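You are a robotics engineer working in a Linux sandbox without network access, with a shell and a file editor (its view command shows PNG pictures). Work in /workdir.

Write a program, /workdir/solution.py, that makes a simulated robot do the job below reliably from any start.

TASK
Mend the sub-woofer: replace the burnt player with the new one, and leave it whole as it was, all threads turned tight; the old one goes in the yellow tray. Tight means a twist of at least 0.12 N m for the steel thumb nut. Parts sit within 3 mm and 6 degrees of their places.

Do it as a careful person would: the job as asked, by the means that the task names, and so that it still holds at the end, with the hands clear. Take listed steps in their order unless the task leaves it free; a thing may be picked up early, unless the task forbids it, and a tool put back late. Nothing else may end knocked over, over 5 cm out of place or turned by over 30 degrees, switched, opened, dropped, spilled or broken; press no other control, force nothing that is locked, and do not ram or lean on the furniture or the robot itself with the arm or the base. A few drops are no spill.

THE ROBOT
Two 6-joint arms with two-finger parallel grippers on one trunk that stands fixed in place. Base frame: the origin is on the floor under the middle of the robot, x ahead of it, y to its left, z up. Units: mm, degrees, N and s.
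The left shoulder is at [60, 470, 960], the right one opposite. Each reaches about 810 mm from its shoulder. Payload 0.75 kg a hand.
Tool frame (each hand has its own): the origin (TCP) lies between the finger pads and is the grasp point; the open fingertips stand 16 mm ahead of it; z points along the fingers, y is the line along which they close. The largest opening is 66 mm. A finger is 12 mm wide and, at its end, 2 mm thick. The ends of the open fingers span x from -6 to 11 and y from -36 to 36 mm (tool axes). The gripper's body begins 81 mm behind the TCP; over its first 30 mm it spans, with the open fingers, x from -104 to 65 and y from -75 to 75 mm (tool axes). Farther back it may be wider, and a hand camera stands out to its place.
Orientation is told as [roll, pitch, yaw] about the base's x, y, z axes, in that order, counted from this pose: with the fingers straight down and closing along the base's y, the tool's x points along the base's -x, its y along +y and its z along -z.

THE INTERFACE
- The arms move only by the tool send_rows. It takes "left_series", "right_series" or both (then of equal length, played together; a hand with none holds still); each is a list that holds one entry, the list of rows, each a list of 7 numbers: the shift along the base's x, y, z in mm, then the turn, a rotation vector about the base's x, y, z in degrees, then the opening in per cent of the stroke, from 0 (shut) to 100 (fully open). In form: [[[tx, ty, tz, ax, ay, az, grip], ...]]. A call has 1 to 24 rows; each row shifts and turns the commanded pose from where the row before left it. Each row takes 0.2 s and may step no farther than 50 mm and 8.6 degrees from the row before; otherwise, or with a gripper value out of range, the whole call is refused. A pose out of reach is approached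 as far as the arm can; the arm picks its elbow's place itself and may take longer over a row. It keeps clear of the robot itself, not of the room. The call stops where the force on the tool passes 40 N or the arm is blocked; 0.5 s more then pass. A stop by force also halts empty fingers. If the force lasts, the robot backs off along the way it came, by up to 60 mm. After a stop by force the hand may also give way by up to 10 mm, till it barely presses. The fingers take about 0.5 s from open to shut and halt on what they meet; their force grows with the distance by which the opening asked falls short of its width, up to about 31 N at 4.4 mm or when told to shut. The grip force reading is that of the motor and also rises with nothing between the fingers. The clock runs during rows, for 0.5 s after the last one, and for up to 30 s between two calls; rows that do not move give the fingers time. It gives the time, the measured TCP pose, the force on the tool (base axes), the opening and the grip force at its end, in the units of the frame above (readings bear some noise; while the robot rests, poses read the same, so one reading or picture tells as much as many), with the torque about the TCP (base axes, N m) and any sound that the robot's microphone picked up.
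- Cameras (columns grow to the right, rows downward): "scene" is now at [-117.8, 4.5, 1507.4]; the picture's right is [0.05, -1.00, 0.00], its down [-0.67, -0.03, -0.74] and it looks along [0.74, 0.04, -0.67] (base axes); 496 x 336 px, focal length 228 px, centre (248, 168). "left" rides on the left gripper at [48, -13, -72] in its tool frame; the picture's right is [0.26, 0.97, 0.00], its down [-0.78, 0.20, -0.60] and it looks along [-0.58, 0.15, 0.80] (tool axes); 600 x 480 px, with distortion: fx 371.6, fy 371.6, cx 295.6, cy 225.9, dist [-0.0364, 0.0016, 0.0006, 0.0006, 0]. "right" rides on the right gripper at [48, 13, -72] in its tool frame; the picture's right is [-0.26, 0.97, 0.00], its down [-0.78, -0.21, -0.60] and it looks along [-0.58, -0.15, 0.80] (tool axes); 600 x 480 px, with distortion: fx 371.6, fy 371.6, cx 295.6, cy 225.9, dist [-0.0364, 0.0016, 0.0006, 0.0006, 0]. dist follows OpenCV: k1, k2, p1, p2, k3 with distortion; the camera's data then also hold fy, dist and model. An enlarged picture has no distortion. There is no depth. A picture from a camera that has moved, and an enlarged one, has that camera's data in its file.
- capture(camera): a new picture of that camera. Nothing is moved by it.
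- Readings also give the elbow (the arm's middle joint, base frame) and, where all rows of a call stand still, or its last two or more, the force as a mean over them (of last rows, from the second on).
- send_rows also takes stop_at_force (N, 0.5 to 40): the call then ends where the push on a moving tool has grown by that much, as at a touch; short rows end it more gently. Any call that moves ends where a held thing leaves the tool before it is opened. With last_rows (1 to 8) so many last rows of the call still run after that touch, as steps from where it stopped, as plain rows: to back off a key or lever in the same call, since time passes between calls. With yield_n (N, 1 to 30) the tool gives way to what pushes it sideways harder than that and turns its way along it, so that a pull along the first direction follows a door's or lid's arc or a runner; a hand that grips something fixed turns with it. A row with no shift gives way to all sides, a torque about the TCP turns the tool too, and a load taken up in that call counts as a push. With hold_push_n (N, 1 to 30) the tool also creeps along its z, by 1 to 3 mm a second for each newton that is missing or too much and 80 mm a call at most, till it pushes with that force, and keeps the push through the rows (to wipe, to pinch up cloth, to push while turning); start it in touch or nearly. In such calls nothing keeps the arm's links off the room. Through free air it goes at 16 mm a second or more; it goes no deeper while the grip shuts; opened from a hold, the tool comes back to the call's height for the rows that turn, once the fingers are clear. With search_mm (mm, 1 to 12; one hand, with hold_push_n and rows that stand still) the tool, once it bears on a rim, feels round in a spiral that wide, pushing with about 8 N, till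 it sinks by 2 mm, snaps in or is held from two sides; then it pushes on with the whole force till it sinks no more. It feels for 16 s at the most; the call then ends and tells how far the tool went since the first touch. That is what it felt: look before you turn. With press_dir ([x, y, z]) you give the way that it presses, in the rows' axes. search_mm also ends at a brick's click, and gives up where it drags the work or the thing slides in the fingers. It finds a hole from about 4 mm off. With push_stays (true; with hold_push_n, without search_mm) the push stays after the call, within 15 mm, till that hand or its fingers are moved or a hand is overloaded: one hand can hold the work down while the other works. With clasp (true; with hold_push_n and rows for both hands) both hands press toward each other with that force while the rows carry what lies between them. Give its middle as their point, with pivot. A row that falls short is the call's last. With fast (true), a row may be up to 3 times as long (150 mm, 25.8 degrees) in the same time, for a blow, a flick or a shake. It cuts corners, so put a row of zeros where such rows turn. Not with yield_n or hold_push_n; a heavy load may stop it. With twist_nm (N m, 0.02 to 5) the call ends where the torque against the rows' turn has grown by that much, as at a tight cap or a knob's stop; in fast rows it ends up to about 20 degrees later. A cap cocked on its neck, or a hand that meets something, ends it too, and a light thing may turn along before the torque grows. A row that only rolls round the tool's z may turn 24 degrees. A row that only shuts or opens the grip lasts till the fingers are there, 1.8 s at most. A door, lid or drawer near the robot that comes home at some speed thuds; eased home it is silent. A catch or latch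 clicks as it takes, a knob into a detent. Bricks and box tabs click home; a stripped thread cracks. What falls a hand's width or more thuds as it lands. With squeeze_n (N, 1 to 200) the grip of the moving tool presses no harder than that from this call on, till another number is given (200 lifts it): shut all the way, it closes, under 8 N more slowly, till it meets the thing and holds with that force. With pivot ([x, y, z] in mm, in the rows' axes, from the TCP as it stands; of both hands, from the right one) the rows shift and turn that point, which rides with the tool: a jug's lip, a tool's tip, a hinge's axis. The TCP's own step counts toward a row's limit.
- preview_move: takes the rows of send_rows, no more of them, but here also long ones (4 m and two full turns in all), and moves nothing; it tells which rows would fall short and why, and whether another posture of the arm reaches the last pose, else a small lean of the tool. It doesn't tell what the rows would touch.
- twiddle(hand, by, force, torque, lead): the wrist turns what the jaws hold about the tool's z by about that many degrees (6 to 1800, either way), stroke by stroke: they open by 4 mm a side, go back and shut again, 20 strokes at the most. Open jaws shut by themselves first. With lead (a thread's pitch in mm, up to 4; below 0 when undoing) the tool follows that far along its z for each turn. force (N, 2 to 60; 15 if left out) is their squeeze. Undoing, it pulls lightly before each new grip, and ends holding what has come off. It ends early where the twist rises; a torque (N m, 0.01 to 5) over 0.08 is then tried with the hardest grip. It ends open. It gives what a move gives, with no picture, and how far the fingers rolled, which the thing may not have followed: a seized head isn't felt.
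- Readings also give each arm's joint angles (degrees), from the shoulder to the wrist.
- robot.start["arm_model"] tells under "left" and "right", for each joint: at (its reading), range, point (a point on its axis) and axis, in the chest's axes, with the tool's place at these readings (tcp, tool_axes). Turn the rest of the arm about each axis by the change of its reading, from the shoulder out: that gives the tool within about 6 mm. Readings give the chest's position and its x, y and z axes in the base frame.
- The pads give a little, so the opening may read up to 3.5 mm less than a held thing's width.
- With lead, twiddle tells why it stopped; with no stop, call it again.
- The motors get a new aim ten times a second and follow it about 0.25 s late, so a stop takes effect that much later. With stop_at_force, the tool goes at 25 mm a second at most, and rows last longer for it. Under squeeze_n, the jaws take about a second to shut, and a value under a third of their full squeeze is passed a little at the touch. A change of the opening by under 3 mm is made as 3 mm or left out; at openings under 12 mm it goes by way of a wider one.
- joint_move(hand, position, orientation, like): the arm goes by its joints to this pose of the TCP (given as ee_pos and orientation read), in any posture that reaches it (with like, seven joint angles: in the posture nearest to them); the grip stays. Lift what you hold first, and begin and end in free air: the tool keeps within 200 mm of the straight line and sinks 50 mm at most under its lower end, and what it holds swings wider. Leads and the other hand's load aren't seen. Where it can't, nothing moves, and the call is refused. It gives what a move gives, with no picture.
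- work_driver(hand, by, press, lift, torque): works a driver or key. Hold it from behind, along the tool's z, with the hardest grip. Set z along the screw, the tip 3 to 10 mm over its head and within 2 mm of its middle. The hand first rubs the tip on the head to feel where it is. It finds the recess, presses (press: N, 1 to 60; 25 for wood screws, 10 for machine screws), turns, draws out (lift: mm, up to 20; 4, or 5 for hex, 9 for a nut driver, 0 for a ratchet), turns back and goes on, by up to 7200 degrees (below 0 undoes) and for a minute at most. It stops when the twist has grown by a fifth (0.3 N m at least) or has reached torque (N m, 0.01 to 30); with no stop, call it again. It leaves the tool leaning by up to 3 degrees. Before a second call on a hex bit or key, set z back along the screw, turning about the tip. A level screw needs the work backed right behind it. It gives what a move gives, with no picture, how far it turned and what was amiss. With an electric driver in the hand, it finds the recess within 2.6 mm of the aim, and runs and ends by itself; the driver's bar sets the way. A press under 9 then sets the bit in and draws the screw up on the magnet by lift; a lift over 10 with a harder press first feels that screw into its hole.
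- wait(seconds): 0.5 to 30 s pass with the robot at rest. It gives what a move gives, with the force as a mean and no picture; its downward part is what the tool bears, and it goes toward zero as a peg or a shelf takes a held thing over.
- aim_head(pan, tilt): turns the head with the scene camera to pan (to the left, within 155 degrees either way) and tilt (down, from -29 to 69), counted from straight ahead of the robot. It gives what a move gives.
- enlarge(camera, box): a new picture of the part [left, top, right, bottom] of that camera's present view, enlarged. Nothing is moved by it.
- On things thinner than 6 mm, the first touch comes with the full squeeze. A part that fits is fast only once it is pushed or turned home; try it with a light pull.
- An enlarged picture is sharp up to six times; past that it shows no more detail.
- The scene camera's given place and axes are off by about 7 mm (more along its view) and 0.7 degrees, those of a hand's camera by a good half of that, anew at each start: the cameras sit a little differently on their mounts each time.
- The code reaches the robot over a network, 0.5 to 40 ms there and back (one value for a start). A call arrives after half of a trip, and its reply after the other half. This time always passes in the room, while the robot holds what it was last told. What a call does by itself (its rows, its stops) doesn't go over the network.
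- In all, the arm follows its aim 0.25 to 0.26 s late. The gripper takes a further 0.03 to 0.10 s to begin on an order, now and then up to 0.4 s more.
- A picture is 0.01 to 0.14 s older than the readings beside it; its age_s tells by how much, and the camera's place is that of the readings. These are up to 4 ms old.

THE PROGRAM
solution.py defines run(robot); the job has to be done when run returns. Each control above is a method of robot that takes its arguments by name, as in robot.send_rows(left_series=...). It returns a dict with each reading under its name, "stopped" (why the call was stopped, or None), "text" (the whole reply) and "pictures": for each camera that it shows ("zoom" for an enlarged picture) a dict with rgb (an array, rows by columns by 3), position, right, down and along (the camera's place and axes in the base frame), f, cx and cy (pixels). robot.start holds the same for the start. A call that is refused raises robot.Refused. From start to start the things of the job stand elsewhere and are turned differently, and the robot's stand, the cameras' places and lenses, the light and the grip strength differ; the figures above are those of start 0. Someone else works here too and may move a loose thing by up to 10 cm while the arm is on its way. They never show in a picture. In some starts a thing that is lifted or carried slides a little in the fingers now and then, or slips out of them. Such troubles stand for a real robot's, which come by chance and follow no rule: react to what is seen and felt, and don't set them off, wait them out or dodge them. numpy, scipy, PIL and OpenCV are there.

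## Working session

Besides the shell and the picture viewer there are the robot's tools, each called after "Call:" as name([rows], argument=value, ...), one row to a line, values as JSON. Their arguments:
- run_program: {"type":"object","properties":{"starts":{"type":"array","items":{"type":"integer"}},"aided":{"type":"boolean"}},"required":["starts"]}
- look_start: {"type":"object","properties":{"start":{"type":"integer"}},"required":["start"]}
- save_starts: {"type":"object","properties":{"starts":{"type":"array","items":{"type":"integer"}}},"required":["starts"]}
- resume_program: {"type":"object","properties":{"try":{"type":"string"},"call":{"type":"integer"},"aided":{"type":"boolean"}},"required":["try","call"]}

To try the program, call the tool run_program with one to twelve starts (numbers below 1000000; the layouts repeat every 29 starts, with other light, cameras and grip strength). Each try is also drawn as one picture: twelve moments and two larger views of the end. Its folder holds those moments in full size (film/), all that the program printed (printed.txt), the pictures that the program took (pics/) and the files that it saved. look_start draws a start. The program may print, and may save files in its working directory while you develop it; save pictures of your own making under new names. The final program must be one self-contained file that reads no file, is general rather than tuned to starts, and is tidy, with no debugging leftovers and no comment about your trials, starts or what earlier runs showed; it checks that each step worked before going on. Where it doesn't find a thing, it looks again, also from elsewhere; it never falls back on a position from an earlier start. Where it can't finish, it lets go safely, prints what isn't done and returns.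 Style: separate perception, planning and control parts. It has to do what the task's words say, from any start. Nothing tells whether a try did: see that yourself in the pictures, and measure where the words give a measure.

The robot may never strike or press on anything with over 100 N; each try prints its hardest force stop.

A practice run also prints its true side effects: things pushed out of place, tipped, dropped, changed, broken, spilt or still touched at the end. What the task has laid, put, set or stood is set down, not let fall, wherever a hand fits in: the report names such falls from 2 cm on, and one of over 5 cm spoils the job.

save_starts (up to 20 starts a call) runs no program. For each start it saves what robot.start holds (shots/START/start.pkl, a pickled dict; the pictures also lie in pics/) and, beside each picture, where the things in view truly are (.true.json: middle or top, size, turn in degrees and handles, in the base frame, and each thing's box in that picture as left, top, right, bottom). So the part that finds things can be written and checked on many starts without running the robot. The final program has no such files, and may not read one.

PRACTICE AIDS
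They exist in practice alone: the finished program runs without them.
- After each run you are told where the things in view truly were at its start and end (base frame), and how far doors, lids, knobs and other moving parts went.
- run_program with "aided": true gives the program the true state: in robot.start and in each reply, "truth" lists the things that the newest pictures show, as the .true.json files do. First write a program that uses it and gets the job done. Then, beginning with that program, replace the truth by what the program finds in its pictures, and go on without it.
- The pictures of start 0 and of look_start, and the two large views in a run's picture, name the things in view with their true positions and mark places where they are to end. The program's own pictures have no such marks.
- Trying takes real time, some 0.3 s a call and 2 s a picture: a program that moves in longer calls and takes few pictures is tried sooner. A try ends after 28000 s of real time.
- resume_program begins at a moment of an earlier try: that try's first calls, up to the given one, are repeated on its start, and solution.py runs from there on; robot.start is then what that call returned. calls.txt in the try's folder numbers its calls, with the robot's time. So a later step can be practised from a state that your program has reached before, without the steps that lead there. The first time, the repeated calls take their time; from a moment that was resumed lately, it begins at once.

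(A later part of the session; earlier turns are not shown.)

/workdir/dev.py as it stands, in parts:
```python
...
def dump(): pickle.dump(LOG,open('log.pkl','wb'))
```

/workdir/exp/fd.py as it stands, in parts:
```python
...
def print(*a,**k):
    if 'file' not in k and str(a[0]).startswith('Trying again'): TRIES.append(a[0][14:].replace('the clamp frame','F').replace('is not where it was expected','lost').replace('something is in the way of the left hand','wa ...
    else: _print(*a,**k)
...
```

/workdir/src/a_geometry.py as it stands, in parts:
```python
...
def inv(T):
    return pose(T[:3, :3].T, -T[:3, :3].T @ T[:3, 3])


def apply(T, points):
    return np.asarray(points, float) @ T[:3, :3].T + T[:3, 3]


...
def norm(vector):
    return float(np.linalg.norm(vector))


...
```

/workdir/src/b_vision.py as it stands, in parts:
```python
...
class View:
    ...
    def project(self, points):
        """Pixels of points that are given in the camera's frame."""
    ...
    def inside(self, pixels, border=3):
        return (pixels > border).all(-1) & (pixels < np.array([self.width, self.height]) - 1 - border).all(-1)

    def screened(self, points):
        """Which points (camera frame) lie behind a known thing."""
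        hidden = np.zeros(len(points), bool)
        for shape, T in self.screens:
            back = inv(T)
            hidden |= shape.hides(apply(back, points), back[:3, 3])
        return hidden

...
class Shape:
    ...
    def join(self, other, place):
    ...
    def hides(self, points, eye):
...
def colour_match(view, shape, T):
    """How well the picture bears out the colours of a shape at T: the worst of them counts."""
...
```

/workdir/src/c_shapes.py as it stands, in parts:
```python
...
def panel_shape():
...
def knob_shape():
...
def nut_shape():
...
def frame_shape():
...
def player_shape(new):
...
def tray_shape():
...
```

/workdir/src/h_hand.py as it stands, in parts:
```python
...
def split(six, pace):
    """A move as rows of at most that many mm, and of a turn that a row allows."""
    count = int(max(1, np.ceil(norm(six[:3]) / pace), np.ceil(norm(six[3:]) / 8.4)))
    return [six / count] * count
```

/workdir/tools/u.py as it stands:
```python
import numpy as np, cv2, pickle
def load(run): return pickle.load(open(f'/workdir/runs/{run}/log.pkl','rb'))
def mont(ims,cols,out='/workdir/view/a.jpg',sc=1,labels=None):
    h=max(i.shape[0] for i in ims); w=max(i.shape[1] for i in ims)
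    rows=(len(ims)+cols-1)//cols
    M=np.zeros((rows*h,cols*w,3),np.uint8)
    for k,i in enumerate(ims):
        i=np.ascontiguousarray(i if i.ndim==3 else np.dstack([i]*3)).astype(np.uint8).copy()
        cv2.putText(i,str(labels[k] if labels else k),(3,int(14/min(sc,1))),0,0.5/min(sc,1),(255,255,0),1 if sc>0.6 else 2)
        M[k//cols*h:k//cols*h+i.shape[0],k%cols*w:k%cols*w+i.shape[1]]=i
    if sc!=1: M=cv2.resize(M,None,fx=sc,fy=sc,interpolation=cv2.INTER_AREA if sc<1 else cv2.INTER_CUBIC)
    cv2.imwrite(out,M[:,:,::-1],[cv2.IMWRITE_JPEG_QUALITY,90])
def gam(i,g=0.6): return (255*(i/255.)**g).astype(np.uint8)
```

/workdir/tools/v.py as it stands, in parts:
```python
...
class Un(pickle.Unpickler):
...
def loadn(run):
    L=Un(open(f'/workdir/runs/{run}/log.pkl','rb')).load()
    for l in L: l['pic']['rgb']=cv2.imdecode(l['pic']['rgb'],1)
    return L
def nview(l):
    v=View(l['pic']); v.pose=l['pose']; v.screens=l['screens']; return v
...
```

```bash
cd /workdir && cat src/j_skills.py; cat tools/v.py | head -60; cat tools/ed.py
```

```text
# ======================================================================================
# Control: handling the parts
# ======================================================================================

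STROKE_TURN = 44.  # what the fingers can turn a nut by without touching the player
TIGHT = .12  # N m


class Skills:
    def __init__(self, bench, hands, eyes, planner):
        self.bench, self.hands, self.eyes, self.planner = bench, hands, eyes, planner

    def call_hand(self, side):
        for hand in self.hands.values():
            if hand.side != side:
                hand.retire()
        return self.hands[side]

    # ---- picking and placing

    def grasp(self, hand, part, hold):
        """Shuts the fingers on a part, with the tool at `hold` in the part's frame."""
        over = max(part.height - part.hold[2], 8)
        hand.grip = 100 * part.gape / Hand.STROKE
        hand.travel(shift(z=over + 18) @ part.pose @ hold)
        if part is not self.bench.hollow:  # its walls hide its marks from a leaning hand
            self.eyes.confirm(hand, part)
        goal, across = part.pose @ self.planner.deepened(hand.arm, part, hold), 1.3 if part.period else .8
        if part.gape < part.width + 10:
            hand.settle(shift(z=over + 4) @ goal, across, 3)
            across = 2.2
        hand.settle(goal, across, 1.2)
        hand.set_grip(part.clench)
        if not -2 < hand.opening - part.width < 4:
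            hand.set_grip(part.gape)
            raise Lost(part)

    def size_up(self, hand, part, hold):
        """Measures how a part that is still standing sits in the shut fingers."""
        slid = apply(inv(hand.pose) @ part.pose, part.hold) - apply(inv(hold), part.hold)
        part.gripped = self.eyes.check_load(hand, part, shift(slid[0], 0, slid[2]) @ inv(hold), standing=True)

    def lift(self, hand, part, height):
        """Draws the grasped part straight up by a height, and takes it along."""
        if height > 0 and not hand.pull(height, 16, height + 3):
            raise Mishap(f"the {part.name} does not come off")
        if hand.opening < part.width - 4:
            raise Lost(part)
        part.source = part.pose[:3, 3]
        part.place(hand.pose @ part.gripped, hand)
        hand.load = part
        hand.rise(15)

    def pick(self, hand, part, hold):
        stance = part.leg.stance
        self.planner.shunned.append(part.pose @ stance @ hold)
        self.grasp(hand, part, stance @ hold)
        part.local = part.local @ stance
        self.size_up(hand, part, hold)
        self.lift(hand, part, part.depth + 1 if part.seated else 5)
        self.planner.shunned.pop()

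    def unplug(self, hand, part, hold):
        """Pulls a push fit off. If the cabinet starts to come along, the other hand holds it down."""
        self.grasp(hand, part, hold)
        self.size_up(hand, part, hold)
        start = hand.pose
        if not hand.pull(6, 34):
            with self.held_down(hand, part):
                if not hand.pull(6, 36, 6):
                    raise Mishap(f"the {part.name} does not come off")
                hand.ease()
        self.lift(hand, part, part.depth + 1 + hand.miss(start)[2])

    @contextmanager
    def held_down(self, puller, part):
        helper = next(hand for hand in self.hands.values() if hand is not puller)
        spot = self.planner.steadying(helper.arm, part, puller.pose)
        near, far = shift(z=10) @ spot, shift(z=10) @ spot @ shift(z=-110)
        helper.grip = 0.
        helper.travel(far)
        try:
            helper.glide(near)
            helper.free_lag = gap(helper.aim, helper.read)
            if abs(helper.sink(spot)) > 5:
                raise Mishap("the sub-woofer's top was not felt")
            helper.bear_down(28)
            yield
        finally:
            helper.lift_off(near)
            helper.glide(far)
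            helper.restate_aim()
            helper.grip = 100.
            helper.retire()

    def offer(self, hand, base, target, depth=0., aside=(0, 0)):
        """Lowers the load onto a target that rides on `base`; gives how high over it the load stopped."""
        part = hand.load
        relative = inv(base.pose) @ target if base else None
        hand.travel(shift(z=depth + 22) @ target @ inv(part.local),
                    [T @ inv(part.local) for T in self.planner.waypoints(part, target)])
        part.local = self.eyes.check_load(hand, part, part.gripped)
        if base:
            if part is not self.bench.panel and base is not self.bench.tray:
                self.eyes.confirm(hand, base)
            target = base.pose @ relative
        goal = target @ inv(part.local) @ shift(*aside)
        hand.settle(shift(z=depth + 5) @ goal, .4 if depth and base is self.bench.woofer else 1.5, 2)
        return hand.sink(goal, steer_above=depth - 2)

    def mate(self, part, places, depth, play, prices=0.):
        """Lowers a part onto its mates till it is within `play` of one of its places; gives the hand."""
        woofer = self.bench.woofer
        hand, target = self.bring(part, lambda: woofer.pose @ np.array(places), prices, self.unplug)
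        place = inv(woofer.pose) @ target
        for aside in ((0, 0), (0, 0), (1.5, 0), (-1.5, 0), (0, 1.2), (0, -1.2))[:4 if part.period else 6]:
            if self.offer(hand, woofer, woofer.pose @ place, depth, aside) < play:
                return hand
            hand.rise(depth + 5)
        self.put_aside(part)
        raise Mishap(f"the {part.name} does not go into its place")

    def push_home(self, hand, part, spot):
        """Presses on a spot of a part with the shut fingertips; tells whether it is home."""
        tools = part.pose @ grasps(part)[0]
        goal = pose(tools[np.abs(hand.arm.roll(tools)).argmin(), :3, :3], apply(part.pose, spot)) @ shift(-2, 0, -TIP)
        hand.grip = 0.
        hand.travel(shift(z=20) @ goal)
        hand.settle(shift(z=6) @ goal, 1.5, 2)
        hand.sink(goal)
        home = hand.press(33) or hand.miss(goal)[2] > -1
        hand.rise(25)
        return home

    def let_go(self, hand, part):
        hand.set_grip(part.gape)
        hand.rise(max(part.height - part.hold[2], 8) + 20)

    def release(self, hand, carrier):
        part = hand.load
        hand.ease(0)
        part.place(level(part.pose), carrier)
        hand.load = None
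        self.let_go(hand, part)
        if tilt(hand.pose) < 165:
            self.eyes.look_at(hand, apply(part.pose, part.height * UP), 160)

    def bring(self, part, goals, prices=0., loosen=None):
        """Gets a part into a hand that can put it at one of the goals(); gives the hand and that goal."""
        for _ in range(4):
            leg = self.planner.leg(part, goals(), prices)
            hand = self.call_hand(leg.side)
            if part.carrier is None:
                self.eyes.locate(hand, part)
                leg = self.planner.leg(part, goals(), prices)
                hand = self.call_hand(leg.side)
            if not part.held:
                part.leg = leg
                (loosen if part.seated and loosen else self.pick)(hand, part, leg.grasp)
                leg = self.planner.leg(part, goals(), prices)
            if leg.last:
                return hand, leg.target
            self.set_down(hand, None, leg.target)
        raise Mishap(f"the {part.name} could not be passed on")

    def set_down(self, hand, base, target):
        part = hand.load
        if abs(self.offer(hand, base, target, base.height if base is self.bench.tray else 0)) > 7.5:
            self.planner.shunned.append(target @ part.leg.grasp)
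            raise Mishap(f"the place for the {part.name} is not free")
        self.release(hand, base if base is self.bench.woofer else None)
        self.eyes.confirm(hand, part)

    def put_aside(self, part):
        """Sets a held part down on the nearest free place of the table."""
        spots = self.planner.free_spots(part, range(0, 360, 20), 15, 20)
        hand, spot = self.bring(part, lambda: spots, [norm(gap(spot, part.pose)[:2]) / 10 for spot in spots])
        self.set_down(hand, None, spot)

    def turn_over(self):
        """Stands the overturned face panel on an edge, and lets it slide down the fingers till it lies face up.
        Where there is no room for that, it is first laid elsewhere."""
        hollow, panel = self.bench.hollow, self.bench.panel
        with suppress(Lost):
            if not hollow.held:
                self.eyes.locate(self.call_hand(self.planner.worker), hollow)
                hollow.leg = self.planner.righting()
                self.pick(self.call_hand(hollow.leg.side), hollow, hollow.leg.grasp)
            hand, leg = hollow.carrier, hollow.leg
            low, *_, drawn = leg.target @ (tipping(hollow, leg.grasp) if leg.last else [leg.grasp] * 2)
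            hand.travel(shift(z=35) @ low)
            hand.sink(low)
            if not leg.last:
                hand.ease(0)
            hand.load = None
            hollow.place(leg.target)
            panel.place(leg.target)
            with suppress(Mishap):
                hand.set_grip(hollow.gape)
            with suppress(Mishap):
                hand.send(split(gap(drawn, low), 12) + [STILL] * 2)
            hand.withdraw()
        self.eyes.find_again(panel)
        if tilt(panel.pose) > 90:
            raise Mishap("the face panel still lies on its face")

    # ---- the sub-woofer as a whole

    def slide(self, goal):
        """Slides the closed sub-woofer over the table by the ring of its port."""
        woofer = self.bench.woofer
        side, hold = self.planner.slide(goal)
        hand = self.call_hand(side)
        self.grasp(hand, woofer, hold)
        hold = inv(woofer.pose) @ hand.pose
        try:
            hand.ease()
            hand.drag(goal @ hold)
            hand.ease()
        finally:
            self.eyes.calibration.move_box(hand.pose @ inv(hold))
        hand.set_grip(woofer.gape)
        hand.rise(35)
        self.eyes.inspect(hand)

    # ---- threads

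    @staticmethod
    def on_stud(nut, angle, hold):
        """The tool's pose on a nut that is turned by an angle. The fingertips stay low as the nut rises."""
        return shift(z=-1 - .6 * nut.proud) @ nut.pose @ spin(angle) @ hold

    def spin_nut(self, hand, nut, hold, turns):
        """Turns a nut on its stud, below zero downward; stops early where it gets tight."""
        angle = np.sign(turns) * STROKE_TURN
        for count in range(round(180 * turns / angle)):
            hand.stroke(angle, self.on_stud(nut, angle / 2, hold), 2)
            self.bench.seat(nut, np.clip(nut.proud + THREAD_PITCH * angle / 180, 0, THREAD_LENGTH))
            if hand.opening < nut.width - 4:
                self.grasp(hand, nut, spin(angle / 2) @ hold)
                hand.ease()
            if count % 3 == 2:
                self.eyes.sight(hand)
            if angle < 0 and hand.twist > TIGHT and hand.wind(0, TIGHT) > TIGHT:
                return self.bench.seat(nut)

    def unscrew(self, hand, nut, hold):
        """Turns a nut till it comes off its stud, and lifts it."""
        self.grasp(hand, nut, spin(STROKE_TURN / 2) @ hold)
        hand.ease()
        self.spin_nut(hand, nut, hold, max((THREAD_LENGTH - nut.proud) / THREAD_PITCH, .25))
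        for _ in range(10):
            start = hand.pose
            if hand.pull(3, 9):
                nut.local = shift(z=-hand.miss(start)[2]) @ nut.local @ spin(STROKE_TURN / 2)
                self.size_up(hand, nut, hold)
                return self.lift(hand, nut, nut.depth + 1)
            self.spin_nut(hand, nut, hold, .5)
        raise Mishap(f"the {nut.name} does not come off")

    def start_nut(self, nut):
        """Sets a nut on its stud and turns it till the thread holds; gives the hand and its grasp."""
        places = [shift(z=THREAD_LENGTH) @ nut.seat @ spin(angle - STROKE_TURN / 2) for angle in (0, 180)]
        hand = self.mate(nut, places, nut.depth - THREAD_LENGTH, 2.5)
        hand.load = None
        self.bench.seat(nut, THREAD_LENGTH)
        hold = min(grasps(nut)[0], key=lambda hold: norm(gap(nut.pose @ hold, hand.pose)))
        for _ in range(3):
            hand.ease()
            self.spin_nut(hand, nut, hold, -2)
            start = hand.pose
            if not hand.pull(3, 8):
                return hand, hold
            hand.sink(start)
            self.bench.seat(nut, THREAD_LENGTH)
        raise Mishap(f"the {nut.name} does not catch its thread")

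    def tighten(self, hand, nut, hold):
        """Turns a nut down in small steps till it has taken more than the twist asked for in several strokes,
        and gives the last twist. These strokes are shorter, as a tight nut draws the fingers toward the player."""
        firm, step, steps = 0, STROKE_TURN / 5, 5
        for count in range(40):
            hand.stroke(-steps * step, self.on_stud(nut, STROKE_TURN / 2 - steps * step, hold), shares=())
            twist, steps = 0., 4
            for _ in range(steps):
                twist = max(twist, hand.wind(step, 1.1 * TIGHT))
                if firm > 1 and twist > (1.7 if firm < 5 else 1.1) * TIGHT:
                    return twist
            firm += twist > 1.1 * TIGHT
            if count % 4 == 3:
                self.eyes.sight(hand)
        raise Mishap(f"the {nut.name} does not get tight")


import sys,glob; sys.path[:0]=['/workdir/tools']
from u import *
exec(''.join(open(f).read() for f in sorted(glob.glob('/workdir/src/*.py'))))
def mkview(l):
    v=View(l['pic']); v.pose=l['pose']
    if l.get('mount') is not None: v.screens=[(finger_shape(l['opening'],.7),inv(l['mount']))]
    return v
def draw(view,shape,T,im=None,col=(255,0,0),up=1,g=.8):
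    im=cv2.resize(gam(view.rgb,g),None,fx=up,fy=up,interpolation=cv2.INTER_CUBIC) if im is None else im
    for u in outline(view,shape,T)[1]: cv2.circle(im,tuple(np.round(((u+.5)*up-.5)*16).astype(int)),10,col,-1,cv2.LINE_AA,4)
    return im
def ortho(v,T,x0,x1,y0,y1,z,S=3,g=1):
    X,Y=np.meshgrid(np.arange(x0,x1,1/S),np.arange(y1,y0,-1/S)); uv=v.project(apply(T,np.dstack([X,Y,X*0+z]))).astype(np.float32)
    o=gam(cv2.remap(v.rgb,uv[...,0],uv[...,1],cv2.INTER_CUBIC),g); st=20 if S<4 else 10
    for x in range(-200,201,st):
        if x0<x<x1: cv2.putText(o,str(x),(int((x-x0)*S)-10,o.shape[0]-3),0,.35,(255,0,255))
        for y in range(-200,201,st): cv2.circle(o,(int((x-x0)*S),int((y1-y)*S)),1,(255,0,255),-1)
    for y in range(-200,201,st): cv2.putText(o,str(y),(1,int((y1-y)*S)+4),0,.35,(255,0,255))
    return o
def truthpose(l,name,k=0):
    t=[t for t in l['truth'] if name in t['name'] and 'centre' in t][k]; return shift(*t['centre'][:2],t['foot_top_z'][0])@spin(t['yaw']+90)
def bundle(make,par,views,Ts,widths=(4,3,2,1.5,1,1),tie=None,ps=(10,3)):
    """fits shape parameters (dict) and per-view poses"""
    keys=list(par); x=np.array([par[k] for k in keys],float)+1e-3*np.arange(len(keys)); x0=x.copy(); Ts=list(Ts); n=len(x); tie=tie or list(range(len(views)))
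    def allp(x,eye):
        s=make(**dict(zip(keys,x))); h=s.hides; s.hides=lambda p,e:np.zeros(len(p),bool); return s.edges(eye),h
    for wd in widths:
        m=max(tie)+1; H=np.diag(np.r_[np.full(n,1/25),np.tile([ps[0]**-2.]*3+[ps[1]**-2.]*3,m)]); b=np.r_[(x0-x)/25,np.zeros(6*m)]; sh=[]
        for v,T,i in zip(views,Ts,tie):
            eye=inv(T)[:3,3]; (P,D,S),h=allp(x,eye); Pc=apply(T,P); uv=v.project(Pc); t=unit(v.project(apply(T,P+.1*D))-uv); nn=np.c_[t[:,1],-t[:,0]]
            ok=~h(P,eye)&v.inside(uv)&~v.screened(Pc)&(Pc[:,2]>15)
            if ok.sum()<5: sh.append(0); continue
            d,w=nearest_edges(v,uv[ok],nn[ok],S[ok],wd*(v.focal[0]/370)**.7); sh.append(w.mean()); J=np.zeros((ok.sum(),len(b)))
            f=lambda Q:((v.project(apply(T,Q))-uv)*nn).sum(1)[ok]/1e-5
            for k in range(n): J[:,k]=f(allp(x+1e-5*np.eye(n)[k],eye)[0][0])
            for k in range(6): J[:,n+6*i+k]=f(apply(motion(1e-5*np.eye(6)[k]),P))
            H+=J.T@(J*w[:,None]); b+=J.T@(w*d)
        dx=np.linalg.solve(H,b); x+=dx[:n]; Ts=[T@motion(dx[n+6*i:n+6*i+6]) for T,i in zip(Ts,tie)]
    sd=np.sqrt(np.diag(np.linalg.inv(H))); print(' '.join('%s=%.2f(%.2f)'%a for a in zip(keys,x,sd)),np.round(sh,2))
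    return make(**dict(zip(keys,x))),Ts
class Un(pickle.Unpickler):
    def persistent_load(s,i): return globals()[i]
def loadn(run):
    L=Un(open(f'/workdir/runs/{run}/log.pkl','rb')).load()
    for l in L: l['pic']['rgb']=cv2.imdecode(l['pic']['rgb'],1)
    return L
def nview(l):
    v=View(l['pic']); v.pose=l['pose']; v.screens=l['screens']; return v
def shown(l):
    v=nview(l); im=gam(v.rgb,.8).copy()
    for (sh,T),c in zip(l['fits'][::-1],((255,0,0),(0,0,255),(255,0,255))): draw(v,sh,T,im,c)
    return im
Shape.bores=[]
def sub(f,a,b):
    f='/workdir/'+(f if '/' in f else 'src/'+f+'.py'); s=open(f).read(); assert a in s,(f,a); open(f,'w').write(s.replace(a,b,1))
def cut(f,a,z,b):
    f='/workdir/'+(f if '/' in f else 'src/'+f+'.py'); s=open(f).read(); i=s.index(a); j=s.index(z,i) if z else len(s); open(f,'w').write(s[:i]+b+s[j:])
```

```bash
cd /workdir && cat exp/common.py && ls runs | tail -30
```

```text
# ---------------------------------------------------------------- development harness
import sys, pickle, functools, traceback
np.set_printoptions(precision=1, suppress=True, linewidth=200)
LOG=[]; CTX=[]; STATE=None; STOP=99; CALLS0=0
def extra(r): return [l for l in r['text'].split('\n') if not l.startswith(('left_','right_','left joints','right joints','time','chest','head ','stops so far'))]
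class Proxy:
    def __init__(s,r,n=0): s.r=r; s.n=n; s.t=0; s.start=r.start; s.Refused=r.Refused; s.truth=None; s.rows=open('rows.txt','w')
    def __getattr__(s,k):
        def f(**a):
            r=getattr(s.r,k)(**a); s.n+=1; s.t=r.get('time',s.t)
            if r.get('pictures'): s.pic=list(r['pictures'].values())[0]; s.truth=r.get('truth')
            s.last=r
            if k=='send_rows' and extra(r): say('  !',r['stopped'],*extra(r))
            return r
        return f
    def __reduce__(s): return (get_proxy,())
def get_proxy(): return PX
FULL=open('full.txt','w')
def say(*a):
    print('%4d %4.0f'%(PX.n,PX.t),*a,file=FULL,flush=True)
    if LOUD or '**' in str(a[0]) or a[0]=='END': print(PX.n,'s'+CTX[-1],*a)
LOUD=False; Shape.bores=[]
def tru(*names):
    for t in PX.truth or []:
        if 'centre' in t and any(n in t['name'] for n in names): say('    true',t['name'],t['centre'],t.get('yaw'),t.get('tilt'),t.get('foot_top_z'))
def hook(cls,name):
    def deco(g):
        f=getattr(cls,name); setattr(cls,name,functools.wraps(f)(lambda *a,**k:g(f,*a,**k)))
    return deco
def tipbox(h): return apply(inv(h.calibration.box())@h.pose,(0,0,16))
def keep(view,tag):
    p=dict(PX.pic); p['rgb']=cv2.imencode('.png',view.rgb)[1]
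    view.log=dict(tag=CTX[-1]+':'+tag,n=PX.n,pic=p,pose=view.pose,screens=list(view.screens),truth=PX.truth,fits=[]); LOG.append(view.log); return view
@hook(Eyes,'through')
def _(f,s,h,of_load=False):
    v=keep(f(s,h,of_load),'load' if of_load else h.side); v.log.update(tool=h.pose,mount=s.calibration.mount(h.side),box=s.calibration.box(),opening=h.opening); return v
@hook(Eyes,'scene')
def _(f,s,*a): return keep(f(s,*a),'scene')
_refine=refine; BEST=[]
def refine(view,shape,*a,**k):
    f=_refine(view,shape,*a,**k); BEST.append((f.merit,f,view,shape)); return f
def best():
    m,f,v,sh=max(BEST,key=lambda b:b[0]); v.log['fits'].append((sh,f.T)); return 'm%.2f n%d'%(m,f.count)
@hook(Eyes,'sight')
def _(f,s,h,*a):
    BEST.clear(); b=s.calibration.box()
    try: return f(s,h,*a)
    finally:
        t=best(); d=gap(s.calibration.box(),b)[[0,1,2,5]]
        if norm(d)>2.5 and CTX[-1]!='0' or float(t[1:5])<.58: say('  sight',t,d)
_bs=best_standing; SC=[0]
def best_standing(view,shape,*a,**k):
    r=_bs(view,shape,*a,**k); SC[0]=r[0]
    if r[1] is not None: view.log['fits'].append((shape,inv(view.pose)@r[1]))
    return r
@hook(Eyes,'accept')
def _(f,s,v,p,*a,**k):
    b=p.pose; r=f(s,v,p,*a,**k); say('  see',p.name,'%.2f'%SC[0],r and (p.pose[:3,3] if b is None else gap(p.pose,b)[[0,1,2,5]]),*(['tilt',rotvec(slope(p.pose))[:2],'box',apply(inv(s.bench.woofer.pose),p.pose[:3,3])] if r and (tilt(p.pose)>7 or len(a)>2 and a[1]==10) else [])); return r
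@hook(Eyes,'check_load')
def _(f,s,h,p,held,**k):
    BEST.clear(); r=f(s,h,p,held,**k); say('  load',best(),gap(r@shift(*p.hold),held@shift(*p.hold)),'w',h.opening); return r
@hook(Hand,'send')
def _(f,h,steps,*a,**k):
    try: return f(h,steps,*a,**k)
    finally: print(PX.n,PX.t,h.side[0],len(steps),np.sum(steps,0),'tip',tipbox(h),'F',h.force,'Tz %.2f'%h.twist,'w',h.opening,'lag',gap(h.aim,h.read)-h.free_lag,*extra(PX.last),file=PX.rows,flush=True); h.fmin=min(getattr(h,'fmin',0),h.force[2])
@hook(Hand,'sink')
def _(f,h,g,*a,**k): r=f(h,g,*a,**k); say('  sink left %.1f'%r,'xy',h.miss(g)[:2],'F',h.force); return r
@hook(Hand,'pull')
def _(f,h,*a): h.fmin=0; r=f(h,*a); say('  pull',a,r,'Fmin',h.fmin,'w',h.opening) if h.grip<80 or h.fmin<-7 else None; return r
@hook(Hand,'press')
def _(f,h,*a): z=h.pose[2,3]; r=f(h,*a); say('  press',r,'F',h.force,'dz %.1f'%(h.pose[2,3]-z),'strain %.0f'%h.strain); return r
TW=[]
@hook(Hand,'wind')
def _(f,h,*a): n=PX.n; r=f(h,*a); TW.append('%.0f%s'%(100*r,'|'*(a[1]>9))); return r
@hook(Skills,'tighten')
def _(f,*a):
    TW.clear()
    try: return f(*a)
    finally: say('  twists',*TW)
@hook(Mishap,'__init__')
def _(f,s,*a): f(s,*a); say('  no room' if isinstance(s,NoRoom) else '  ** MISHAP',*a,[x.name for x in traceback.extract_stack() if x.name not in('<lambda>','_','__init__')][-3:])
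@hook(Skills,'grasp')
def _(f,s,h,p,*a):
    f(s,h,p,*a)
    if GRASP_PICS: v=s.eyes.through(h); v.log.update(tag='grasp '+p.name,part=p.pose)
GRASP_PICS=False
@hook(Hand,'settle')
def _(f,h,g,*a):
    n=PX.n; f(h,g,*a)
    if PX.n-n>3: say('  settle',PX.n-n,h.miss(g),gap(g,h.pose)[3:],'slack %.0f'%h.arm.slack(h.read))
@hook(Planner,'leg')
def _(f,s,p,*a):
    g=f(s,p,*a)
    if not p.plumb or not g.last or g.makeshift: say('  leg',g.side,'stance',rotvec(g.stance),'lean',round(180-tilt(g.grasp)),g.makeshift,g.target[:2,3],round(heading(g.target)),g.last)
    return g
class Pk(pickle.Pickler):
    def persistent_id(s,o):
        if isinstance(o,Proxy): return 'PX'
        if isinstance(o,type) and globals().get(o.__name__) is o and o.__module__==Proxy.__module__: return o.__name__
class Un(pickle.Unpickler):
    def persistent_load(s,i): return globals()[i]
def save(o,name):
    with open(name,'wb') as f: Pk(f).dump(o)
def after(job): pass
def run(robot):
    global PX
    import io, zlib
    PX=Proxy(robot); first=0
    if STATE:
        job,first,PX.n=Un(io.BytesIO(zlib.decompress(STATE))).load()
        for h in job.hands.values():
            if h.side+'_ee_pos' in robot.start: h.note(robot.start)
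        job.planner.shunned=[]; fresh=Bench(job.eyes.calibration); job.bench.hollow=fresh.hollow; job.bench.flat=[job.bench.panel,fresh.hollow,job.bench.frame]
        for a,b in zip([job.bench.woofer]+job.bench.parts,[fresh.woofer]+fresh.parts):
            a.__dict__={**b.__dict__,**{k:v for k,v in a.__dict__.items() if k in('carrier','local','seated')}}
    else: job=Job(PX)
    try:
        for k,(name,f,a) in enumerate(job.steps()):
            if k<first: continue
            if k>=STOP: break
            CTX.append(str(k)); say('STEP',k,name)
            job.attempt(f,*a) if hasattr(job,'attempt') else f(*a)
            save((job,k+1,PX.n),'state%d.pkl'%(k+1))
        CTX.append('x'); say('END'); after(job)
    except Exception: print(''.join(traceback.format_exc().splitlines(True)[-1 if isinstance(sys.exc_info()[1],Mishap) else -7:]))
    finally: save(LOG,'log.pkl')
071_start3175
071_start3177
071_start3180
071_start3183
071_start3186
071_start3188
072_start3192
072_start3194
072_start3196
072_start3199
072_start3201
072_start3202
072_start3204
072_start3206
072_start3209
072_start3212
072_start3214
072_start3217
073_start3220
073_start3222
073_start3223
073_start3226
073_start3227
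073_start3231
073_start3232
073_start3233
073_start3236
073_start3237
073_start3240
073_start3243
```

```bash
cd /workdir && cat > /tmp/h14.py <<'E'
exec(open('/workdir/tools/v.py').read())
import sys
rows=[]
shapes={len(s.points):(n,s) for n,s in (('frame',frame_shape()),('nut',nut_shape()),('knob',knob_shape()),('panel',panel_shape()),('new',player_shape(True)),('old',player_shape(False)))}
for run in sorted(glob.glob('/workdir/runs/07[23]_*')):
    run=run.split('/')[-1]; out={}
    for l in loadn(run):
        if not l['tag'].endswith(('left','right')): continue
        v=None
        for sh,T in l['fits'][-1:]:
            k=len(sh.points)
            if k in shapes and norm(T[:3,3])<200:
                v=nview(l); out.setdefault(shapes[k][0],[]).append((colour_match(v,shapes[k][1],T),norm(T[:3,3])))
    print(run,' | '.join('%s %d min %.2f'%(n,len(a),min(a)[0])+'@%.0f'%min(a)[1] for n,a in sorted(out.items())),flush=True)
E
time python3 /tmp/h14.py
```

```text
072_start3192 frame 3 min 1.00@119 | knob 9 min 1.00@123 | new 2 min 1.00@134 | nut 4 min 1.00@121 | panel 2 min 1.00@158
072_start3194 knob 3 min 1.00@122
072_start3196 frame 3 min 1.00@127 | knob 9 min 1.00@133 | new 3 min 1.00@135 | nut 4 min 1.00@130 | panel 2 min 1.00@168
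072_start3199 frame 3 min 1.00@119 | knob 9 min 1.00@124 | new 4 min 1.00@117 | nut 4 min 1.00@119 | panel 5 min 1.00@156
072_start3201 frame 3 min 1.00@119 | knob 9 min 1.00@124 | new 4 min 1.00@145 | nut 4 min 1.00@121 | old 1 min 1.00@139 | panel 4 min 1.00@151
072_start3202 frame 3 min 1.00@121 | knob 11 min 1.00@125 | new 4 min 1.00@142 | nut 4 min 1.00@123 | old 1 min 1.00@141 | panel 4 min 1.00@150
072_start3204 frame 3 min 1.00@129 | knob 9 min 1.00@133 | new 2 min 1.00@136 | nut 4 min 1.00@130 | old 1 min 1.00@148 | panel 5 min 1.00@160
072_start3206 frame 3 min 1.00@129 | knob 9 min 1.00@136 | new 2 min 1.00@140 | nut 4 min 1.00@130 | panel 2 min 1.00@169
072_start3209 frame 3 min 0.61@126 | knob 9 min 1.00@129 | new 3 min 1.00@132 | nut 4 min 0.49@126 | panel 3 min 0.84@168
072_start3212 frame 3 min 1.00@127 | knob 9 min 1.00@130 | new 2 min 1.00@139 | nut 4 min 1.00@129 | panel 2 min 1.00@165
072_start3214 frame 3 min 1.00@120 | knob 3 min 1.00@123 | new 2 min 1.00@128 | nut 4 min 1.00@118 | panel 1 min 1.00@160
072_start3217 frame 3 min 1.00@119 | knob 9 min 1.00@125 | new 4 min 1.00@143 | nut 4 min 1.00@122 | panel 4 min 1.00@146
073_start3220 frame 5 min 1.00@119 | knob 3 min 1.00@126 | new 2 min 1.00@145 | nut 4 min 1.00@120 | old 1 min 1.00@147
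073_start3222 frame 3 min 1.00@127 | knob 9 min 1.00@130 | new 4 min 1.00@134 | nut 4 min 1.00@128 | old 1 min 1.00@151 | panel 2 min 1.00@164
073_start3223 frame 5 min 1.00@118 | knob 11 min 1.00@125 | new 2 min 1.00@131 | nut 4 min 1.00@121 | panel 2 min 1.00@153
073_start3226 frame 3 min 1.00@121 | knob 13 min 1.00@127 | new 2 min 1.00@132 | nut 4 min 1.00@124 | old 1 min 1.00@145 | panel 2 min 1.00@161
073_start3227 frame 3 min 1.00@125 | knob 9 min 1.00@130 | new 4 min 0.99@134 | nut 4 min 1.00@123 | panel 2 min 1.00@172
073_start3231 knob 7 min 1.00@127 | new 1 min 1.00@148
073_start3232 frame 5 min 1.00@108 | knob 12 min 0.18@130 | new 4 min 1.00@138 | nut 4 min 1.00@115 | panel 5 min 1.00@140
073_start3233 frame 3 min 1.00@122 | knob 9 min 1.00@126 | new 2 min 1.00@130 | nut 4 min 1.00@123 | old 1 min 1.00@144 | panel 2 min 1.00@161
073_start3236 frame 3 min 1.00@127 | knob 3 min 1.00@132 | new 2 min 1.00@141 | nut 4 min 1.00@128 | panel 1 min 1.00@166
073_start3237 frame 3 min 1.00@120 | knob 9 min 1.00@124 | new 2 min 1.00@140 | nut 4 min 1.00@121 | panel 2 min 1.00@159
073_start3240 frame 3 min 1.00@120 | knob 9 min 1.00@125 | new 2 min 1.00@140 | nut 4 min 1.00@120 | panel 4 min 1.00@156
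073_start3243 frame 20 min 0.16@122 | knob 11 min 1.00@125 | new 2 min 1.00@132 | nut 4 min 0.48@124 | panel 4 min 0.74@161
real	0m22.441s
user	0m19.523s
sys	0m1.716s
```

```bash
cd /workdir && cat > /tmp/h15.py <<'E'
exec(open('/workdir/tools/v.py').read())
shapes={len(s.points):(n,s) for n,s in (('frame',frame_shape()),('nut',nut_shape()),('knob',knob_shape()),('panel',panel_shape()),('new',player_shape(True)),('old',player_shape(False)))}
ims=[]
for run in ('072_start3209','073_start3243','073_start3232'):
    seen={}
    for l in loadn(run):
        for sh,T in l['fits'][-1:]:
            k=len(sh.points)
            if k in shapes:
                n,s=shapes[k]; v=nview(l); c=colour_match(v,s,T)
                if c<.9 and seen.get(n,0)<2 and l['tag'].endswith('left'):
                    seen[n]=seen.get(n,0)+1
                    px=v.project(apply(T,s.spots)); px=px[v.inside(px)].astype(int)
                    if len(px): print(run,l['n'],l['tag'],n,'%.2f'%c,'d %.0f'%norm(T[:3,3]),'white',v.white,'rgb',np.median(v.rgb[px[:,1],px[:,0]],0))
                    if seen[n]==1 and norm(T[:3,3])<200: ims.append(v.rgb)
mont(ims[:6],3,sc=.7)
E
python3 /tmp/h15.py
```

```text
072_start3209 446 6:left nut 0.49 d 126 white 132.0 rgb [ 85.   98.  112.5]
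072_start3209 519 7:left nut 0.67 d 125 white 166.0 rgb [113.5 126.5 146. ]
072_start3209 550 8:left frame 0.64 d 126 white 183.0 rgb [162. 183. 211.]
072_start3209 659 11:left frame 0.62 d 121 white 172.14999999999964 rgb [150. 167. 196.]
072_start3209 1252 16:left panel 0.84 d 168 white 185.0 rgb [129. 141. 164.]
073_start3243 505 6:left nut 0.48 d 124 white 146.0 rgb [107.  123.5 138.5]
073_start3243 578 7:left nut 0.70 d 121 white 162.0 rgb [122.5 139.5 156. ]
073_start3243 615 8:left frame 0.16 d 122 white 174.0 rgb [139.5 161.  186. ]
073_start3243 622 8:left frame 0.58 d 133 white 192.0 rgb [129.5 145.  159. ]
073_start3243 1523 16:left panel 0.74 d 161 white 159.0 rgb [113.5 127.  146. ]
073_start3243 1551 16:left panel 0.71 d 345 white 150.0 rgb [108. 120. 138.]
073_start3232 1407 17:left knob 0.18 d 130 white 176.0 rgb [136.5 141.  136. ]
```

View /workdir/view/a.jpg

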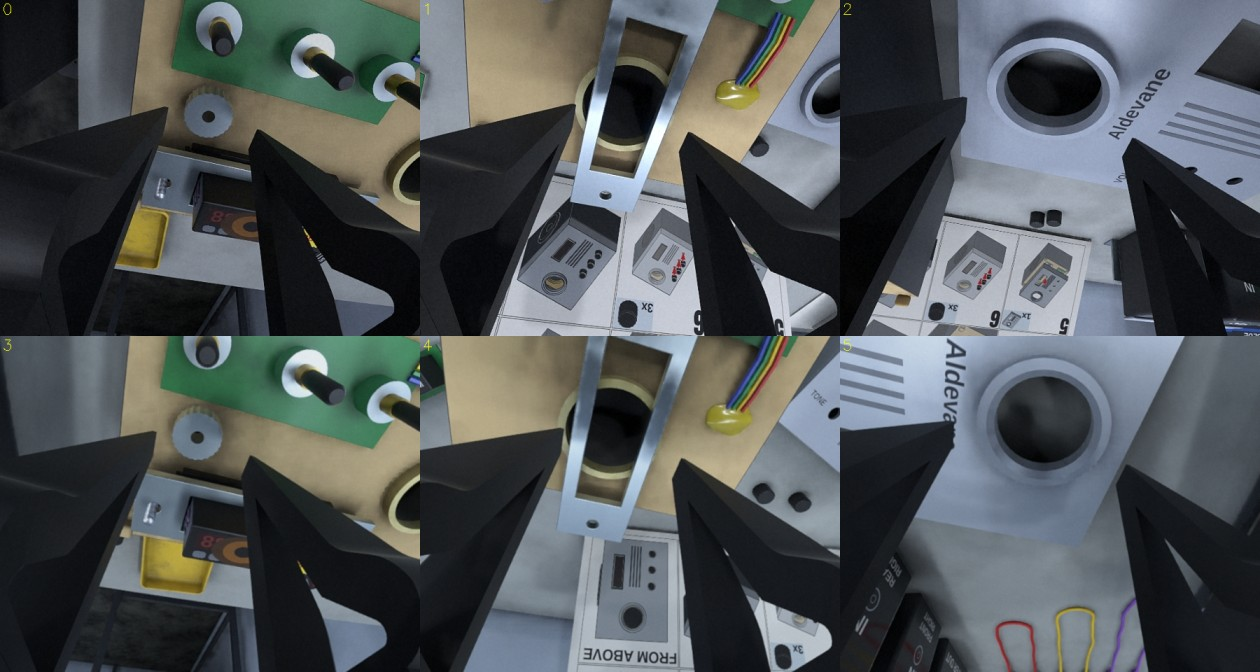

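```bash
cd /workdir && cat > /tmp/h16.py <<'E'
exec(open('/workdir/tools/v.py').read())
import os
shapes={len(s.points):(n,s) for n,s in (('frame',frame_shape()),('nut',nut_shape()),('panel',panel_shape()))}
out=[]
runs=[r for r in sorted(glob.glob('/workdir/runs/0[67]*_*')) if os.path.exists(r+'/log.pkl')]
for run in runs:
    try: L=Un(open(run+'/log.pkl','rb')).load()
    except Exception as e: continue
    got={}
    for l in L:
        for sh,T in l['fits'][-1:]:
            k=len(sh.points)
            if k in shapes and l['tag'].endswith('left') and norm(T[:3,3])<200 and len(got.get(shapes[k][0],[]))<3:
                n,s=shapes[k]
                if l['pic']['rgb'].ndim<3: l['pic']['rgb']=cv2.imdecode(l['pic']['rgb'],1)
                v=nview(l); P=apply(T,s.spots); px=v.project(P); px=px[v.inside(px)&~v.screened(P)].astype(int)
                if len(px)>1: got.setdefault(n,[]).append(np.r_[np.median(v.rgb[px[:,1],px[:,0]],0),v.white])
    for n,a in got.items(): out.append((run.split('/')[-1],n,np.median(a,0)))
pickle.dump(out,open('/tmp/cols.pkl','wb'))
for n in ('frame','nut','panel'):
    a=np.array([c for r,m,c in out if m==n])
    print(n,len(a))
    for name,x in (('r/g',a[:,0]/a[:,1]),('b/g',a[:,2]/a[:,1]),('r/b',a[:,0]/a[:,2]),('max/white',a[:,:3].max(1)/a[:,3])): print('  ',name,np.round(np.percentile(x,(0,2,10,50,90,98,100)),2))
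E
time python3 /tmp/h16.py
```

```text
frame 55
   r/g [0.84 0.87 0.89 0.93 0.98 1.02 1.03]
   b/g [0.8  0.86 0.97 1.05 1.08 1.14 1.17]
   r/b [0.74 0.77 0.84 0.9  1.01 1.12 1.24]
   max/white [0.65 0.71 0.88 1.   1.08 1.12 1.14]
nut 59
   r/g [0.87 0.88 0.9  0.94 0.99 1.04 1.04]
   b/g [0.94 0.94 0.98 1.03 1.07 1.11 1.16]
   r/b [0.77 0.79 0.85 0.9  1.03 1.05 1.05]
   max/white [0.73 0.77 0.79 0.89 1.05 1.14 1.19]
panel 83
   r/g [0.89 0.91 0.93 0.97 1.02 1.06 1.07]
   b/g [0.96 0.97 1.01 1.06 1.11 1.15 1.17]
   r/b [0.78 0.81 0.85 0.92 1.   1.06 1.07]
   max/white [0.75 0.76 0.81 0.89 1.07 1.12 1.13]
real	0m16.290s
user	0m6.403s
sys	0m1.485s
```

```bash
cd /workdir && cat > /tmp/h17.py <<'E'
exec(open('/workdir/tools/v.py').read())
import os
shapes={len(s.points):(n,s) for n,s in (('knob',knob_shape()),('new',player_shape(True)),('old',player_shape(False)),('tray',tray_shape()),('nut',nut_shape()),('frame',frame_shape()),('panel',panel_shape()))}
def raw(rgb,white):
    red, green, blue = np.moveaxis(np.asarray(rgb, np.float32) + 1, -1, 0)
    most, least = np.maximum(np.maximum(red, green), blue), np.minimum(np.minimum(red, green), blue)
    return np.array([(.84 - most / white) / .22, (most / white - .32) / .25,((np.minimum(red, green) - blue) / most - .2) / .1,(1 - np.maximum(red, blue) / green - .05) / .1])
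out={}
runs=[r for r in sorted(glob.glob('/workdir/runs/0[67]*_*')) if os.path.exists(r+'/log.pkl')]
for run in runs:
    try: L=Un(open(run+'/log.pkl','rb')).load()
    except Exception as e: continue
    got={}
    for l in L:
        for sh,T in l['fits']:
            k=len(sh.points); cam='scene' if l['tag'].endswith('scene') else 'near' if norm(T[:3,3])<190 else 'far'
            if k in shapes and not l['tag'].endswith('load'):
                n,s=shapes[k]
                if l['pic']['rgb'].ndim<3: l['pic']['rgb']=cv2.imdecode(l['pic']['rgb'],1)
                v=nview(l); P=apply(T,s.spots); px=v.project(P); ok=v.inside(px)&~v.screened(P)&~s.hides(s.spots,inv(T)[:3,3]); px=px.astype(int)
                for t in set(s.tints[ok]):
                    q=px[ok&(s.tints==t)]; got.setdefault((n,cam,int(t)),[]).append(np.median(raw(v.rgb[q[:,1],q[:,0]],v.white)[t]))
    for k,a in got.items(): out.setdefault(k,[]).append(np.median(a))
for k,a in sorted(out.items()): print(k,len(a),np.round(np.percentile(a,(0,3,10,50,90)),2))
E
time python3 /tmp/h17.py
```

```text
('frame', 'far', 1) 38 [1.24 1.49 1.71 2.92 3.57]
('frame', 'near', 1) 56 [1.07 1.59 2.28 2.75 2.96]
('frame', 'scene', 1) 13 [1.8  1.8  1.83 2.15 2.73]
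('knob', 'far', 0) 20 [1.15 1.16 1.19 1.35 1.57]
('knob', 'near', 0) 109 [1.76 1.92 2.04 2.51 2.76]
('new', 'far', 0) 33 [1.79 1.81 1.84 2.   2.16]
('new', 'far', 3) 33 [1.24 1.51 1.61 2.41 2.97]
('new', 'near', 0) 32 [1.76 2.04 2.09 2.38 2.53]
('new', 'near', 3) 32 [1.3  1.68 1.88 2.45 2.98]
('new', 'scene', 0) 109 [1.42 2.05 2.15 2.31 2.51]
('new', 'scene', 3) 109 [1.48 2.47 2.96 3.6  4.06]
('nut', 'near', 1) 59 [1.68 1.86 1.9  2.32 2.92]
('old', 'far', 3) 16 [1.79 1.86 1.97 3.44 3.93]
('old', 'near', 3) 7 [1.91 1.94 2.   3.44 3.87]
('panel', 'far', 1) 70 [1.66 1.82 2.09 2.42 2.93]
('panel', 'near', 1) 83 [1.77 1.8  1.96 2.29 2.95]
('panel', 'scene', 1) 25 [1.27 1.45 1.93 2.33 2.48]
('tray', 'far', 2) 23 [1.46 1.53 1.61 1.86 2.15]
('tray', 'scene', 2) 109 [1.67 2.02 2.15 2.36 2.64]
real	0m35.328s
user	0m34.400s
sys	0m0.992s
```

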